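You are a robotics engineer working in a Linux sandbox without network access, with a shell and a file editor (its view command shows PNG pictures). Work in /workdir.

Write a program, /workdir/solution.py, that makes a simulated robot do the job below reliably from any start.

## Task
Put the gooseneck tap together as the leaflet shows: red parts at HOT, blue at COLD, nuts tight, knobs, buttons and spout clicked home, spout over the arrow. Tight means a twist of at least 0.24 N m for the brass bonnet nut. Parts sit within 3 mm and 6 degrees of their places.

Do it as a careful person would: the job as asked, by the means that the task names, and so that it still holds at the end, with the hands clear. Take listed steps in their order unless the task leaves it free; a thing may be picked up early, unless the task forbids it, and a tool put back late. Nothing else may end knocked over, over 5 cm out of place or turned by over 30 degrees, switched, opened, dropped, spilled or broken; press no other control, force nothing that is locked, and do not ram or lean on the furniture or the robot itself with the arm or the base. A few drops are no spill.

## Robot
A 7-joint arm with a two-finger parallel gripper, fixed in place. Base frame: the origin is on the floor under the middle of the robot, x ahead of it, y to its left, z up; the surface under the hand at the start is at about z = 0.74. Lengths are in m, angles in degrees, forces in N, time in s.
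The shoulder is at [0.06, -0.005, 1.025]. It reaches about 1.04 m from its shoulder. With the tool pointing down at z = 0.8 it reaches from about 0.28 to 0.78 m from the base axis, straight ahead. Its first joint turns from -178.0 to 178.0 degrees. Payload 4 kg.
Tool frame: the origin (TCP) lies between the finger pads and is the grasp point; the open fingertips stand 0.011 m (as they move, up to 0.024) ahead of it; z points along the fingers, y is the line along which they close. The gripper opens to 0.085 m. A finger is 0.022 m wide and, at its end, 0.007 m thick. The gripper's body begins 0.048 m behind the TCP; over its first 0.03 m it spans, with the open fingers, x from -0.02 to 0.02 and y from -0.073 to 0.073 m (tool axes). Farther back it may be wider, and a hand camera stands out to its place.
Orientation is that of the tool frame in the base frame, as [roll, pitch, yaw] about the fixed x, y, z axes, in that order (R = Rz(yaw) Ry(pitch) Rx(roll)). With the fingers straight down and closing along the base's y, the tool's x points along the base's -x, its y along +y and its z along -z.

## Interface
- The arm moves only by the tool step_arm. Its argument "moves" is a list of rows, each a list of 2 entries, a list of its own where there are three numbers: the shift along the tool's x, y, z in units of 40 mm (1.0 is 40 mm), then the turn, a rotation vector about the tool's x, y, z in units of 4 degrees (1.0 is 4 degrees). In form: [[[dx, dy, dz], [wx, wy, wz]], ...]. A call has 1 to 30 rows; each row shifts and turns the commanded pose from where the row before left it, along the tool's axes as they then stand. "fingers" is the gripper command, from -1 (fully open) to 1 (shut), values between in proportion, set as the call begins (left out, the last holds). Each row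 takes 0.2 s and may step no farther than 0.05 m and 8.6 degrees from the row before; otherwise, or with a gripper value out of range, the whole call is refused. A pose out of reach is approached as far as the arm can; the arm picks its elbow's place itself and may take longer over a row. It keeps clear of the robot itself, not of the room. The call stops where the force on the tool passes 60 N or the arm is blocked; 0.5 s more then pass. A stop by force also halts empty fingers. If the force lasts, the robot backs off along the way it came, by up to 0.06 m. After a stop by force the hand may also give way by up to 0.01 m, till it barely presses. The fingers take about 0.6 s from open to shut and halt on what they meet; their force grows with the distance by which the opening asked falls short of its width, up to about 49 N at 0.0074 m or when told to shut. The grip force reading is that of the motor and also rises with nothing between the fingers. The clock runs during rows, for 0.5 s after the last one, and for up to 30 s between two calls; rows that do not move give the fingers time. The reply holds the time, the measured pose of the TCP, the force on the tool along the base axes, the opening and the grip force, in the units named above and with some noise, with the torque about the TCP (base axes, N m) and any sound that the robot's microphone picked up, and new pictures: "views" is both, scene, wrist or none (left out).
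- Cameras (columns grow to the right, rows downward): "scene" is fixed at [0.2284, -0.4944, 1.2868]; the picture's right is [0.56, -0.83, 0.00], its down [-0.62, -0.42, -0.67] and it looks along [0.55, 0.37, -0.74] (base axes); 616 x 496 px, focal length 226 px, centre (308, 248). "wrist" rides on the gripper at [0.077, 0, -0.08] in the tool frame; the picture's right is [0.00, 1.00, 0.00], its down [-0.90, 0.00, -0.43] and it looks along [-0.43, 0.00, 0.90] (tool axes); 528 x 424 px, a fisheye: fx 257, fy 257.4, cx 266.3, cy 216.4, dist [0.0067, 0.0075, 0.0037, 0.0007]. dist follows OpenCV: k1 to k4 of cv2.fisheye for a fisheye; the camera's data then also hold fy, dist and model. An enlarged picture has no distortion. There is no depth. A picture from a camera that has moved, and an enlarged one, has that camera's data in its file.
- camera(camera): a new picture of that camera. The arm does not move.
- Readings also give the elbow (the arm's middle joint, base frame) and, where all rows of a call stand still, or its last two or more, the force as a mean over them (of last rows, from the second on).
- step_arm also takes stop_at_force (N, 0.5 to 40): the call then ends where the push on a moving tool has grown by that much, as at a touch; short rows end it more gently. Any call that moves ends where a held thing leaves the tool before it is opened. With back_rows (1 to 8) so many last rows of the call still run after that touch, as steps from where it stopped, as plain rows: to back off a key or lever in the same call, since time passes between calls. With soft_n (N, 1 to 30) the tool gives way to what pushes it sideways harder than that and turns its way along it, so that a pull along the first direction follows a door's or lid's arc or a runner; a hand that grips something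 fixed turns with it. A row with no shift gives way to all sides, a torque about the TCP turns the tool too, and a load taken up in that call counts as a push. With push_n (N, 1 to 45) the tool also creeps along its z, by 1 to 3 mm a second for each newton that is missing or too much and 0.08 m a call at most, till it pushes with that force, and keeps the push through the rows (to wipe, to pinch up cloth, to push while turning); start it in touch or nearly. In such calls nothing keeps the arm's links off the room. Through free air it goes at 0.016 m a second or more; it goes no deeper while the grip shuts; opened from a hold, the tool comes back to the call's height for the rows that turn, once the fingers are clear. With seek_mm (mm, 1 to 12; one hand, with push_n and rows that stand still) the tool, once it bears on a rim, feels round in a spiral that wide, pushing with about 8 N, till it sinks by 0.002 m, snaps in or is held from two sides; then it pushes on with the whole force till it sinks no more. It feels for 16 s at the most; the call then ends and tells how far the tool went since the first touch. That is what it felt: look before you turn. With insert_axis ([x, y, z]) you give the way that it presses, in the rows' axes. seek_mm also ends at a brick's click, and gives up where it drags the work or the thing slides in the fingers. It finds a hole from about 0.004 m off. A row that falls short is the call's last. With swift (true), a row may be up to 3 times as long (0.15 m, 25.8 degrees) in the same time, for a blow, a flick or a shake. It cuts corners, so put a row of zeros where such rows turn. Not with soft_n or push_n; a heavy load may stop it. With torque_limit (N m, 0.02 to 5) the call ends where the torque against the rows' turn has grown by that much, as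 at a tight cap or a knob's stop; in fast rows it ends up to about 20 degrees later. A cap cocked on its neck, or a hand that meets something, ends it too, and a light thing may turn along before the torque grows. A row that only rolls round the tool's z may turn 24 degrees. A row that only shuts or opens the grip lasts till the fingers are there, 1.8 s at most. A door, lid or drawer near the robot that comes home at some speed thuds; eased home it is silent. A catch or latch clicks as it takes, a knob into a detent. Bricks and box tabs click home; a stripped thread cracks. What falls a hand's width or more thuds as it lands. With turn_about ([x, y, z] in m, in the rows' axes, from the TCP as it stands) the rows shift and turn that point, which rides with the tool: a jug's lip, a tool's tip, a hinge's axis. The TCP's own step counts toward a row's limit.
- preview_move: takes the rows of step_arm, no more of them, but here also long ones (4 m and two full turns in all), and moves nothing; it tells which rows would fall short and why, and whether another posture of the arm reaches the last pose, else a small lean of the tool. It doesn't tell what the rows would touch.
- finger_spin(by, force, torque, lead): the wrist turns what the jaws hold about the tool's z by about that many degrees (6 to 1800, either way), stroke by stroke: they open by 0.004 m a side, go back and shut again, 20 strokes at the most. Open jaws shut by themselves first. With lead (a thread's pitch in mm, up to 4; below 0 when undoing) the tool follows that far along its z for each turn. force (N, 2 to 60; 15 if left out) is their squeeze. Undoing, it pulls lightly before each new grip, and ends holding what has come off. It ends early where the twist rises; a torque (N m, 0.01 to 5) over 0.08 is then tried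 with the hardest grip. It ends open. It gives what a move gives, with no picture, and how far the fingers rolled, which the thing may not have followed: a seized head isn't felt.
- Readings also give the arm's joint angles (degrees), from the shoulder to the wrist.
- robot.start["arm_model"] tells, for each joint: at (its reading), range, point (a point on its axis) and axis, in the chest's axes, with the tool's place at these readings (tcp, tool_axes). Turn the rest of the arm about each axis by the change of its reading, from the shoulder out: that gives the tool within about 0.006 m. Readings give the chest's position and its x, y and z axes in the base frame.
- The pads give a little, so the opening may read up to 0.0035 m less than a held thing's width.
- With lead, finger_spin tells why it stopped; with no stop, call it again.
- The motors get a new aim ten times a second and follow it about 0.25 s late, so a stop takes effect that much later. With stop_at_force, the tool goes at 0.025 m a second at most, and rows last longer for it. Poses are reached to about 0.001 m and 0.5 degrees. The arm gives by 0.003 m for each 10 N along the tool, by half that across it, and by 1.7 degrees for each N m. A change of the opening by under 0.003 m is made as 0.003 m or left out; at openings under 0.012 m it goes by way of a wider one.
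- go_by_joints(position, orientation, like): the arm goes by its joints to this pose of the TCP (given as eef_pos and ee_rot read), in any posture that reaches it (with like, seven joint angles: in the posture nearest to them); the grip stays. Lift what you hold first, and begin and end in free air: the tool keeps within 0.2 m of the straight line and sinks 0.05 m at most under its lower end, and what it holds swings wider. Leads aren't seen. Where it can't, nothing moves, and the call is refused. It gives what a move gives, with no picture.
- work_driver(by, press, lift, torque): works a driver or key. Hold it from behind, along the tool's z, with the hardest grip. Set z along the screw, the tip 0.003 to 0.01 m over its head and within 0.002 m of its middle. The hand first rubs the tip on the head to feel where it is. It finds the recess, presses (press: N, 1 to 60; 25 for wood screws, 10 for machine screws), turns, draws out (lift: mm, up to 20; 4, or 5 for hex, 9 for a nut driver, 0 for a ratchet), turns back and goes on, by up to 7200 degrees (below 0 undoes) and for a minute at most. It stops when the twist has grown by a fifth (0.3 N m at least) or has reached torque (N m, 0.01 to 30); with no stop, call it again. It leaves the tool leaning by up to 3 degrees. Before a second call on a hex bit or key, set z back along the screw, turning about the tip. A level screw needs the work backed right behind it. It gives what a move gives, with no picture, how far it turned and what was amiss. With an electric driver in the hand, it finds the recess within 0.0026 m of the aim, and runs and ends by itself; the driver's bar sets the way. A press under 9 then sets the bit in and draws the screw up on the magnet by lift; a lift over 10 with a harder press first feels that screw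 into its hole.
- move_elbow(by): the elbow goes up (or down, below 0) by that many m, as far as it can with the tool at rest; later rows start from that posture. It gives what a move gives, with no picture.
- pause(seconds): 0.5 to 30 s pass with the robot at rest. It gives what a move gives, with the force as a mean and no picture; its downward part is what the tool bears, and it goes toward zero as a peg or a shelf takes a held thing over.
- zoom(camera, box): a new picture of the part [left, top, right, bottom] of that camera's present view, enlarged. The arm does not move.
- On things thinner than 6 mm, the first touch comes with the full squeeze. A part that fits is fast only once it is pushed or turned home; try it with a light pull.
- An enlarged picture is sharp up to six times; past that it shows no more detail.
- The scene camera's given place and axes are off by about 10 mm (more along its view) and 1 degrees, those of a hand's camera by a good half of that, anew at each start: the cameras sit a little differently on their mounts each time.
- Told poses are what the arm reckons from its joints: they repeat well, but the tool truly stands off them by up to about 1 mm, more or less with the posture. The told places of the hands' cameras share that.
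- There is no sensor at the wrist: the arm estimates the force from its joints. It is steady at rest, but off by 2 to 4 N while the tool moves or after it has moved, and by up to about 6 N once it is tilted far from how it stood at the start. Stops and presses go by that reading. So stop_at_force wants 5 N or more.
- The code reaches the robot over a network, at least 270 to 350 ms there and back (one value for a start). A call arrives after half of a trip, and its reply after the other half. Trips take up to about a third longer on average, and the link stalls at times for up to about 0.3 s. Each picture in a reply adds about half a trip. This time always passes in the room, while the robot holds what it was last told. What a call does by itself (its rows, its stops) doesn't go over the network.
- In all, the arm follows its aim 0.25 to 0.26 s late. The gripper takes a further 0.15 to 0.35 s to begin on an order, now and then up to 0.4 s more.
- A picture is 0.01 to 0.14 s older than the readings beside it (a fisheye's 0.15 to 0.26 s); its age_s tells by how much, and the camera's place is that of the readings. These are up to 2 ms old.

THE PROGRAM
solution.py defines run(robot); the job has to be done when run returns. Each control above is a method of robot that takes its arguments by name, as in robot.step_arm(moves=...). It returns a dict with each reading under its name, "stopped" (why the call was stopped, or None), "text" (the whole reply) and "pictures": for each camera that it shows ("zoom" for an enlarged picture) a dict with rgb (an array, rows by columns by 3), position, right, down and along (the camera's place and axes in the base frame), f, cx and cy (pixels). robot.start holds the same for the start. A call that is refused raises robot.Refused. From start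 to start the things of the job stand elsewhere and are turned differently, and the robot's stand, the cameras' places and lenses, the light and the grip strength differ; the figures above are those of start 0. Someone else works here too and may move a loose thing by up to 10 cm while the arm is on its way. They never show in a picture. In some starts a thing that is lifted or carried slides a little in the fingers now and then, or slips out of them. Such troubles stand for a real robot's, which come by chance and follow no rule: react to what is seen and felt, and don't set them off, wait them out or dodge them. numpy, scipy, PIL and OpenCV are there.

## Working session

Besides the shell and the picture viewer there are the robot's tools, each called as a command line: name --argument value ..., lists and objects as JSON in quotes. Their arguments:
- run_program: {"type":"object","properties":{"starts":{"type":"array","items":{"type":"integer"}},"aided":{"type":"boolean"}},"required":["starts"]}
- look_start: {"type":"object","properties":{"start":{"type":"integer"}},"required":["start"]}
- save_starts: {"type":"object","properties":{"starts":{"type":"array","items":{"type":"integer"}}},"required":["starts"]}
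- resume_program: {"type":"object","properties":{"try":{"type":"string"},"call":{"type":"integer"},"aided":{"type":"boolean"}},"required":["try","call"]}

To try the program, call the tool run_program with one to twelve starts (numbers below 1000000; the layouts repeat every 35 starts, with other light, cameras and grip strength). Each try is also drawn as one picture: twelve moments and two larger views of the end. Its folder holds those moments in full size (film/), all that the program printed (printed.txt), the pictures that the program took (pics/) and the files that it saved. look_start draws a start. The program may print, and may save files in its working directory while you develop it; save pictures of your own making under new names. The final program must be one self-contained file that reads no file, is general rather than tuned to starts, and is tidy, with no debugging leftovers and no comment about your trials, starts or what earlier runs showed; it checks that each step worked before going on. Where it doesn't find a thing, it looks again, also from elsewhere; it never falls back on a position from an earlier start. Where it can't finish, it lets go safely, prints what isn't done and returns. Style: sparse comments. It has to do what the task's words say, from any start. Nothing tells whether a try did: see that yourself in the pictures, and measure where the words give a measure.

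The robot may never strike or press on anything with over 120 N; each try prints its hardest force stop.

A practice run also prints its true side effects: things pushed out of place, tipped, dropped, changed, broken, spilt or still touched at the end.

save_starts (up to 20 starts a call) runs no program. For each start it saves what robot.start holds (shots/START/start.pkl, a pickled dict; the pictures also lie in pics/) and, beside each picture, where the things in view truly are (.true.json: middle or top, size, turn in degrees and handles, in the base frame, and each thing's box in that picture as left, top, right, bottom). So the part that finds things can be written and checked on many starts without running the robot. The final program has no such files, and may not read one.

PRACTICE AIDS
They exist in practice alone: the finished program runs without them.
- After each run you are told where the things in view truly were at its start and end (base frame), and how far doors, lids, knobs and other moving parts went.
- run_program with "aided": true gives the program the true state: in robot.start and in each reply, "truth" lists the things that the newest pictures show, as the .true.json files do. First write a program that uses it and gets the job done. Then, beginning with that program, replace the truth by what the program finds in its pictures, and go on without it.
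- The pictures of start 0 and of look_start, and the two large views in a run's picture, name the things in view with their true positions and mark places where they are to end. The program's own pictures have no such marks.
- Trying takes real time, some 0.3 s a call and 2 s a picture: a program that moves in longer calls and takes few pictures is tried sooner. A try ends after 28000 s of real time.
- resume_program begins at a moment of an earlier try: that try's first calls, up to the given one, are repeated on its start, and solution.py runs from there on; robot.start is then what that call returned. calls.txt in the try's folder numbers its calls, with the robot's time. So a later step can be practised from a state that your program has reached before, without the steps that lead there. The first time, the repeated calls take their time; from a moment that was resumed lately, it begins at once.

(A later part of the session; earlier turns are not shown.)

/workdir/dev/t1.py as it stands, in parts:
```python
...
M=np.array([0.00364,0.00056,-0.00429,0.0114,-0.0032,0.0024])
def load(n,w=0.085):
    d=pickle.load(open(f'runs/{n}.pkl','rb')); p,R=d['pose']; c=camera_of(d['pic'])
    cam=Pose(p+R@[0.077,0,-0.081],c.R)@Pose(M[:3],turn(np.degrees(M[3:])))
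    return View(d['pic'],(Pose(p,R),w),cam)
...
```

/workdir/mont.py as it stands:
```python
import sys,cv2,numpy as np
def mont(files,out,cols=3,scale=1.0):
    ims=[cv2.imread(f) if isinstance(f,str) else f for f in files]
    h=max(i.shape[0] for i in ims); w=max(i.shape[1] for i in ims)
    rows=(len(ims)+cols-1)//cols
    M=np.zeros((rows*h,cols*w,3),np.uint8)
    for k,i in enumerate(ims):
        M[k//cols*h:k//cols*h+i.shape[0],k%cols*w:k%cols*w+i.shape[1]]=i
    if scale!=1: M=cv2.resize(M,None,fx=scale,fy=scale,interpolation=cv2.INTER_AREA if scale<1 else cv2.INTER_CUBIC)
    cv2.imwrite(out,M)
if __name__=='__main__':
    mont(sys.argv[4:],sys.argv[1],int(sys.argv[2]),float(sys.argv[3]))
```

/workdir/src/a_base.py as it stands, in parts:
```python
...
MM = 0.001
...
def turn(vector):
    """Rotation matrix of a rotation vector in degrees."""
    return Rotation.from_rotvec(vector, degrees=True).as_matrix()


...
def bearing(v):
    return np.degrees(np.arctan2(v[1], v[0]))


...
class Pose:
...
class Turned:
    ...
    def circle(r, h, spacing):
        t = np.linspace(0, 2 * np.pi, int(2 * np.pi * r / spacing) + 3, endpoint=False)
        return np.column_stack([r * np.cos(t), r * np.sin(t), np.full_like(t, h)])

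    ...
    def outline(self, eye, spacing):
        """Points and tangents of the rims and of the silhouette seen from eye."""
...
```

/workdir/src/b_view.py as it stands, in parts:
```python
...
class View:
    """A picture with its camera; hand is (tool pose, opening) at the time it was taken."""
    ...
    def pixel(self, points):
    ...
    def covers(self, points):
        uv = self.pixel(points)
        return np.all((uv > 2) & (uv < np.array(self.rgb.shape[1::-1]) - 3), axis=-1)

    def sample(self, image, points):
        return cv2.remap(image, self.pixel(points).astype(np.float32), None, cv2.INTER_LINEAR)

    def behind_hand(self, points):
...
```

View /workdir/tmp/a.png

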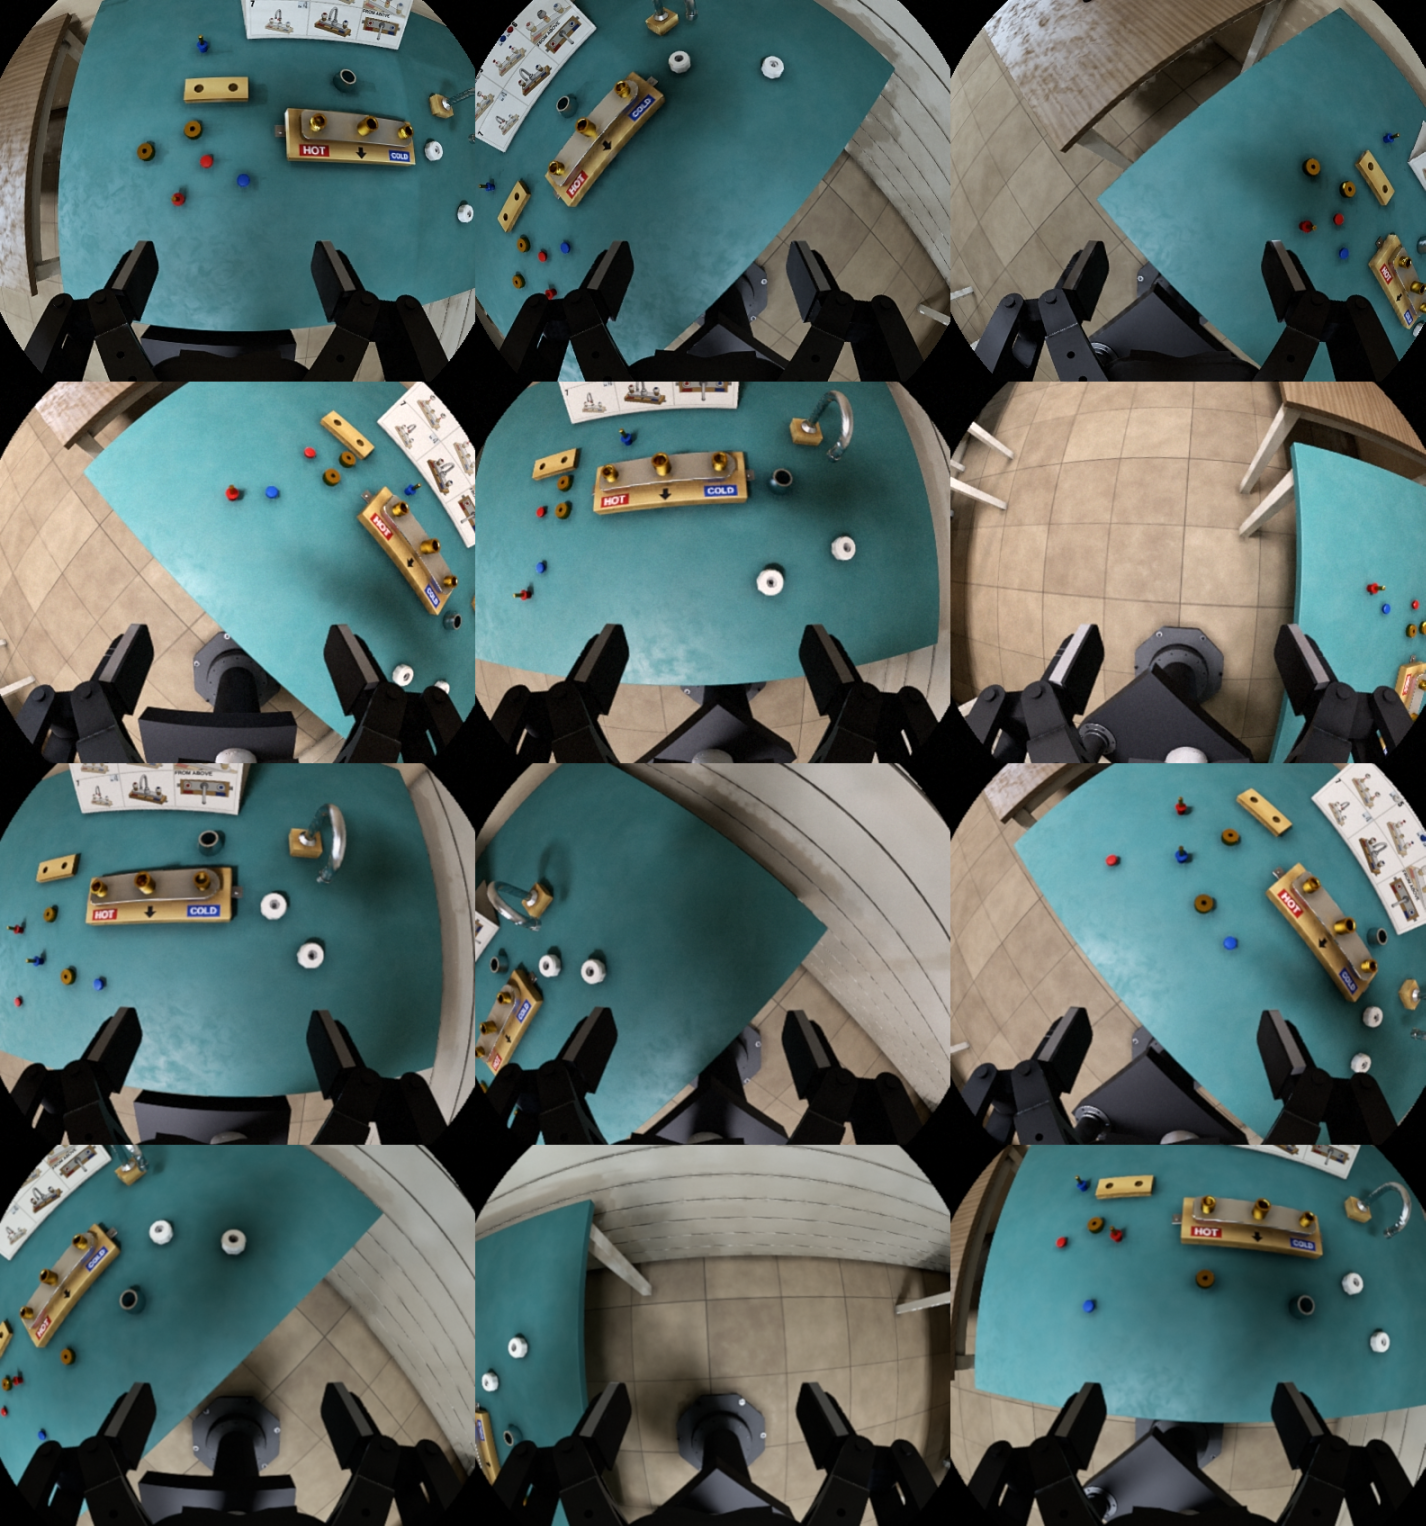

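```bash
cd /workdir && cat > dev/t3.py <<'E'
import sys,os; sys.path.insert(0,'dev')
from t1 import *
S=pickle.load(open('runs/017_start0/survey.pkl','rb'))
def sv(e): return View(e[0],(Pose(e[1],e[2]),e[3]),Pose(e[1]+e[2]@[0.077,0,-0.081],e[5])@Pose(M[:3],turn(np.degrees(M[3:]))))
out=[]
for v,z in ((sv(S[0]),0.77),(sv(S[1]),0.77),(sv(S[0]),0.74),(sv(S[1]),0.74)):
    res=0.001; x=np.arange(0.98,0.5,-res); y=np.arange(0.2,-0.65,-res)
    P=np.stack(np.broadcast_arrays(x[:,None],y[None],z),-1)
    I=np.ascontiguousarray(v.sample(v.rgb,P).astype(np.uint8)[...,::-1])
    for k in np.arange(0.5,1,0.05): u=int((0.98-k)/res); cv2.line(I,(0,u),(900,u),(0,160,160),1); cv2.putText(I,f'{k:.2f}',(0,u-2),0,0.4,(255,255,255))
    for k in np.arange(-0.65,0.2,0.05): u=int((0.2-k)/res); cv2.line(I,(u,0),(u,900),(0,160,160),1); cv2.putText(I,f'{k:.2f}',(u,475),0,0.4,(255,255,255))
    out.append(I)
mont(out,'tmp/a.png',2,1.1)
for t in S[0][6]: 
    if 'leaf' in t['name']: print(t)
E
python3 dev/t3.py; grep -h -o "leaflet[^;]*" runs/01*/printed.txt | head -2; grep -l leaflet shots/*/pics/*.true.json | head; python3 -c "
import json
for t in json.load(open('shots/7/pics/000_scene.true.json'))['things']+json.load(open('shots/7/pics/000_wrist.true.json'))['things']:
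    if 'leaf' in t['name']: print(t)"
```

```text
shots/7/pics/000_scene.true.json
shots/7/pics/000_wrist.true.json
{'name': 'leaflet', 'centre': [0.925, 0.182, 0.873], 'size': [0.42, 0.193, 0.265], 'yaw': -99.0, 'tilt': 0, 'foot_top_z': [0.74, 1.005], 'box': [431, 140, 577, 288]}
{'name': 'leaflet', 'centre': [0.925, 0.182, 0.873], 'size': [0.42, 0.193, 0.265], 'yaw': -99.0, 'tilt': 0, 'foot_top_z': [0.74, 1.005], 'box': [214, 282, 471, 470]}
```

View /workdir/tmp/a.png

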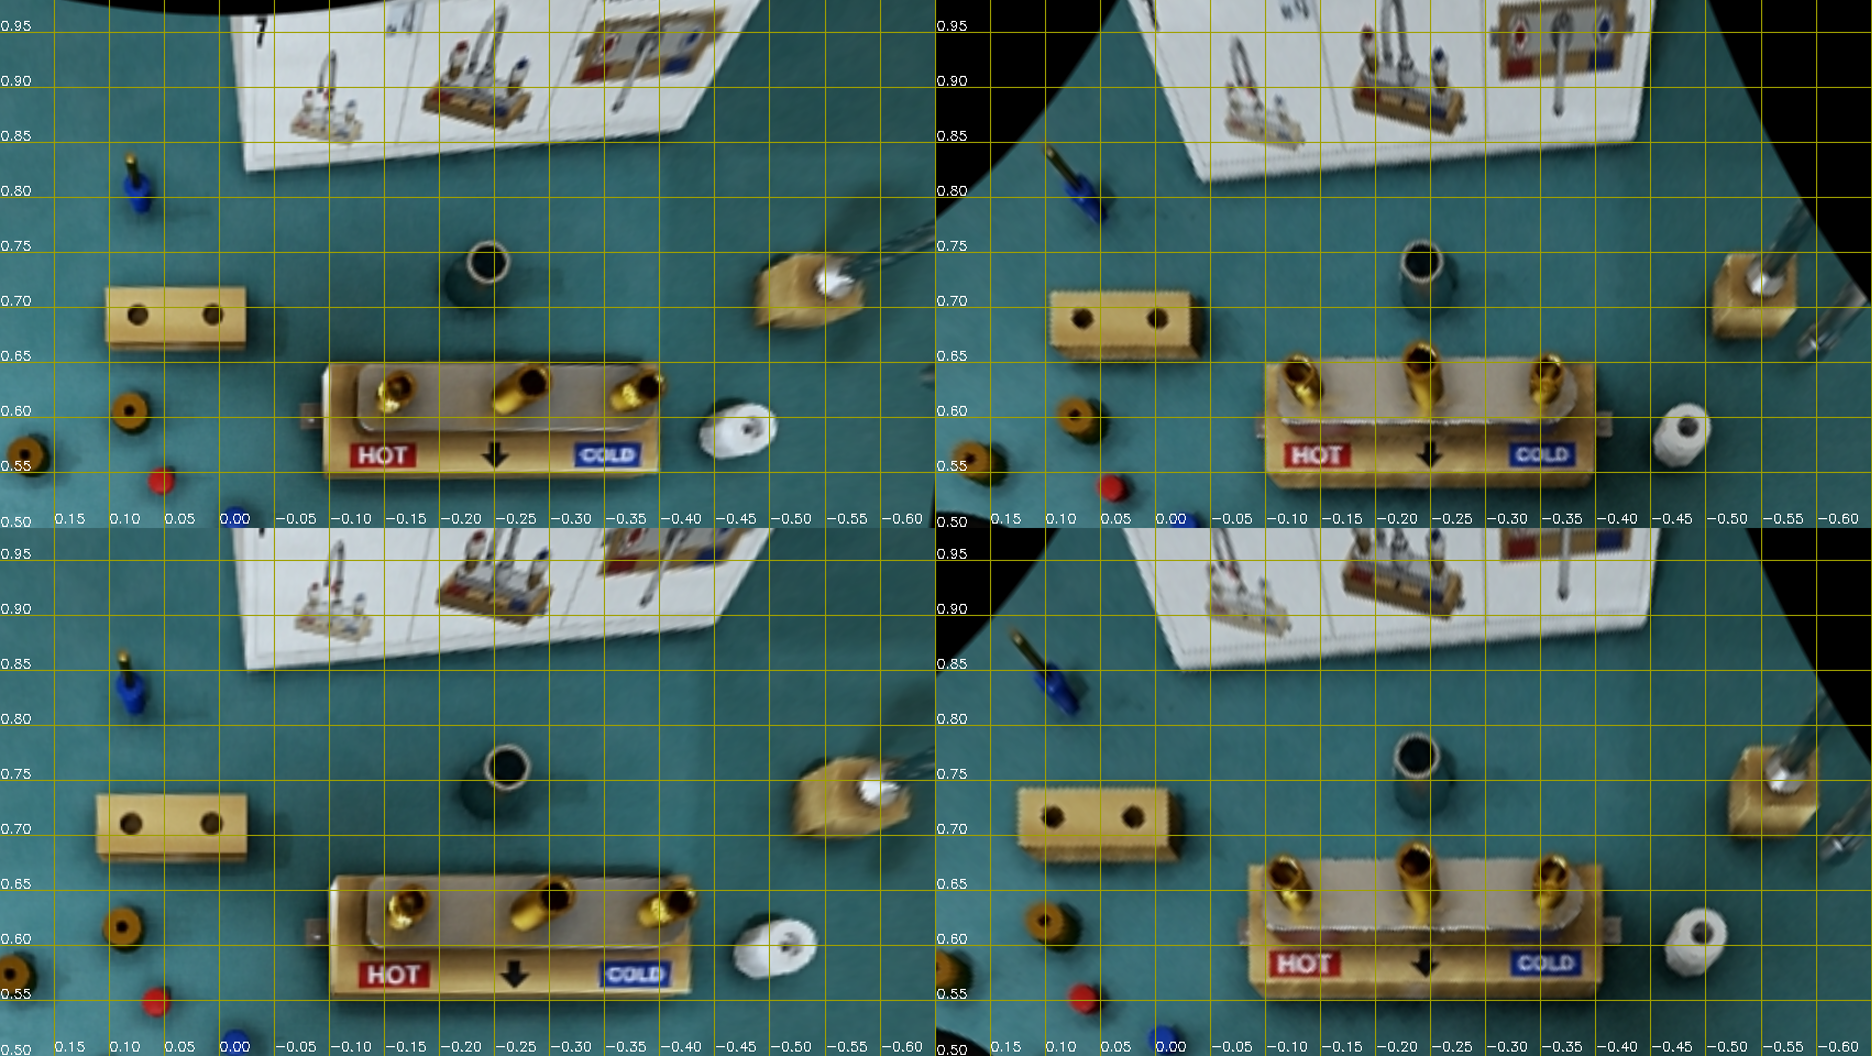

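```bash
cd /workdir && cat > src/d_table.py <<'E'

# ---------------------------------------------------------------- the table

def colours(view):
    """Masks of the colours that matter; tan is wood or brass, pale is white or chrome."""
    r, g, b = np.moveaxis(cv2.GaussianBlur(view.rgb, (0, 0), 0.7) + 6, -1, 0)
    red = (r > 1.7 * g) & (r > 1.5 * b) & (g < 1.6 * b) & (r > 40)
    blue = (b > 1.42 * g) & (b > 1.7 * r) & (b > 40)
    tan = (r > 1.5 * b) & (g > 1.25 * b) & (r > 0.9 * g) & (r > 45) & ~red
    pale = (r > 0.86 * g) & (r > 0.8 * b) & (g > 75) & ~red & ~tan
    table = (r < 0.84 * g) & (b > 0.7 * g) & (g > 18) & ~blue
    masks = dict(red=red, blue=blue, tan=tan, pale=pale, table=table, other=~table,
                 label=red | blue)
    return {name: mask.astype(np.float32) for name, mask in masks.items()}


# How the fixtures look from above: (colour, weight, x range, range of |y|) in mm.
BOARD = [('other', 1, (-35, 55), (0, 145)), ('tan', 1, (32, 58), (0, 65)),
         ('label', 1, (34, 54), (75, 128)), ('table', 0.5, (80, 95), (0, 150)),
         ('table', 0.5, (-40, 60), (175, 190))]
RACK = [('tan', 1, (-22, 22), (0, 62)), ('table', 0.4, (-25, 25), (70, 90)),
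        ('table', 0.3, (30, 48), (0, 65)), ('table', 0.3, (-48, -30), (0, 65))]
STAND = [('tan', 1, (-23, 23), (10, 23)), ('pale', 0.3, (-10, 10), (0, 10)),
         ('table', 0.4, (-30, 30), (35, 55)), ('table', 0.2, (35, 55), (0, 30)),
         ('table', 0.2, (-55, -35), (0, 30))]
LEAFLET = [('other', 1, (-40, 0), (0, 205)), ('table', 0.6, (0, 30), (0, 210)),
           ('table', 0.6, (-30, 0), (220, 260))]


def find_fixture(views, pattern, z, cell=4 * MM):
    """Where at height z a pattern fits the pictures best: (score from 0 to 1, pose)."""
    xs, ys = np.arange(-0.25, 1.3, cell), np.arange(-1.2, 1.2, cell)
    grid = np.stack(np.broadcast_arrays(xs, ys[:, None], z), -1)
    names = sorted({name for name, *_ in pattern})
    plan, seen = 0, 1e-6
    for view in views:
        masks = colours(view)
        shown = view.covers(grid) & ~view.behind_hand(grid)
        layers = view.sample(np.dstack([masks[name] for name in names] + [view.rgb.max(-1)]), grid)
        shown = (shown & (layers[..., -1] > 6))[..., None]
        plan, seen = plan + layers[..., :-1] * shown, seen + shown
    plan = (plan / seen).astype(np.float32)
    half = int(max(np.hypot(max(map(abs, x)), y[1]) for *_, x, y in pattern) * MM / cell) + 1
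    ticks = np.arange(-half, half + 1) * cell / MM
    patch = np.stack(np.broadcast_arrays(ticks, ticks[:, None], 0), -1)

    def best_at(yaw):
        x, y, _ = np.moveaxis(patch @ turn(yaw * Z), -1, 0)
        template = np.zeros((*x.shape, len(names)), np.float32)
        for name, weight, (x0, x1), (y0, y1) in pattern:
            area = (x0 <= x) & (x <= x1) & (y0 <= abs(y)) & (abs(y) <= y1)
            template[..., names.index(name)] += weight * area / area.sum()
        _, score, _, (i, j) = cv2.minMaxLoc(cv2.matchTemplate(plan, template, cv2.TM_CCORR))
        return score / template.sum(), yaw, i, j

    rough = max(map(best_at, range(0, 360, 8)))[1]
    score, yaw, i, j = max(map(best_at, range(rough - 5, rough + 6)))
    return score, Pose(grid[j + half, i + half], turn(yaw * Z))

E
cat > dev/load.py <<'E'
import sys,pickle,time,glob,json,os; sys.path.insert(0,'.')
exec(''.join(open(f).read() for f in sorted(glob.glob('src/[a-z]_*.py'))))
from mont import mont
np.set_printoptions(precision=4,suppress=True,linewidth=200)
def draw(v,things,others=()):
    I=np.ascontiguousarray((255*(v.rgb/255)**0.7).astype(np.uint8)[...,::-1])
    if things:
      P,_=v.outline(things,others)
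      for u in v.pixel(P): cv2.circle(I,(int(u[0]*16),int(u[1]*16)),14,(0,255,0),-1,cv2.LINE_AA,4)
    return I
E
cat > dev/t4.py <<'E'
import sys; sys.path.insert(0,'dev')
from load import *
for s in range(20):
    d=pickle.load(open(f'shots/{s}/start.pkl','rb')); tool=Pose(d['eef_pos'],Rotation.from_euler('xyz',d['ee_rot'],degrees=True).as_matrix())
    o=[]; t=time.time()
    for c in ('wrist','scene'):
        sc,p=find_fixture([View(d['pictures'][c],(tool,0.085))],BOARD,0.77,6*MM); o.append(f'{c} {sc:.2f} {p.p[:2]} {bearing(p.R[:,0]):.0f}')
    print(s,*o,round(time.time()-t,1))
E
python3 dev/t4.py
```

```text
0 wrist 0.86 [ 0.614 -0.252] 179 scene 0.77 [ 0.614 -0.246] -179 1.9
1 wrist 0.77 [ 0.602 -0.108] 178 scene 0.76 [ 0.608 -0.09 ] 178 2.0
2 wrist 0.74 [ 0.614 -0.048] 177 scene 0.74 [ 0.614 -0.036] -179 2.1
3 wrist 0.82 [0.614 0.156] 178 scene 0.73 [0.608 0.162] 179 2.2
4 wrist 0.86 [ 0.53  -0.402] 135 scene 0.75 [ 0.554 -0.372] 134 2.1
5 wrist 0.79 [ 0.608 -0.156] -179 scene 0.76 [ 0.608 -0.156] 177 2.2
6 wrist 0.77 [0.602 0.042] -179 scene 0.77 [0.614 0.042] -179 2.1
7 wrist 0.85 [0.614 0.138] 178 scene 0.72 [0.614 0.168] -179 2.2
8 wrist 0.64 [ 0.614 -0.198] -66 scene 0.72 [ 0.656 -0.108] 179 2.0
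9 wrist 0.70 [0.62  0.156] 179 scene 0.74 [0.614 0.162] -178 2.0
10 wrist 0.80 [ 0.614 -0.156] 180 scene 0.72 [ 0.602 -0.162] 176 2.0
11 wrist 0.83 [ 0.602 -0.048] 178 scene 0.74 [ 0.626 -0.036] 180 1.9
12 wrist 0.75 [ 0.596 -0.192] 178 scene 0.78 [ 0.602 -0.21 ] -179 2.1
13 wrist 0.79 [ 0.602 -0.108] 177 scene 0.79 [ 0.626 -0.09 ] 180 2.1
14 wrist 0.66 [ 0.644 -0.102] 180 scene 0.73 [ 0.65  -0.108] 179 2.2
15 wrist 0.80 [ 0.614 -0.042] 180 scene 0.76 [ 0.614 -0.054] 178 2.1
16 wrist 0.84 [ 0.608 -0.144] -179 scene 0.78 [ 0.596 -0.174] 180 2.2
17 wrist 0.59 [0.35  0.858] -91 scene 0.75 [0.608 0.162] -178 2.1
18 wrist 0.75 [ 0.596 -0.096] 177 scene 0.75 [ 0.602 -0.108] 180 2.1
19 wrist 0.69 [0.596 0.372] -141 scene 0.75 [0.584 0.348] -133 2.0
```

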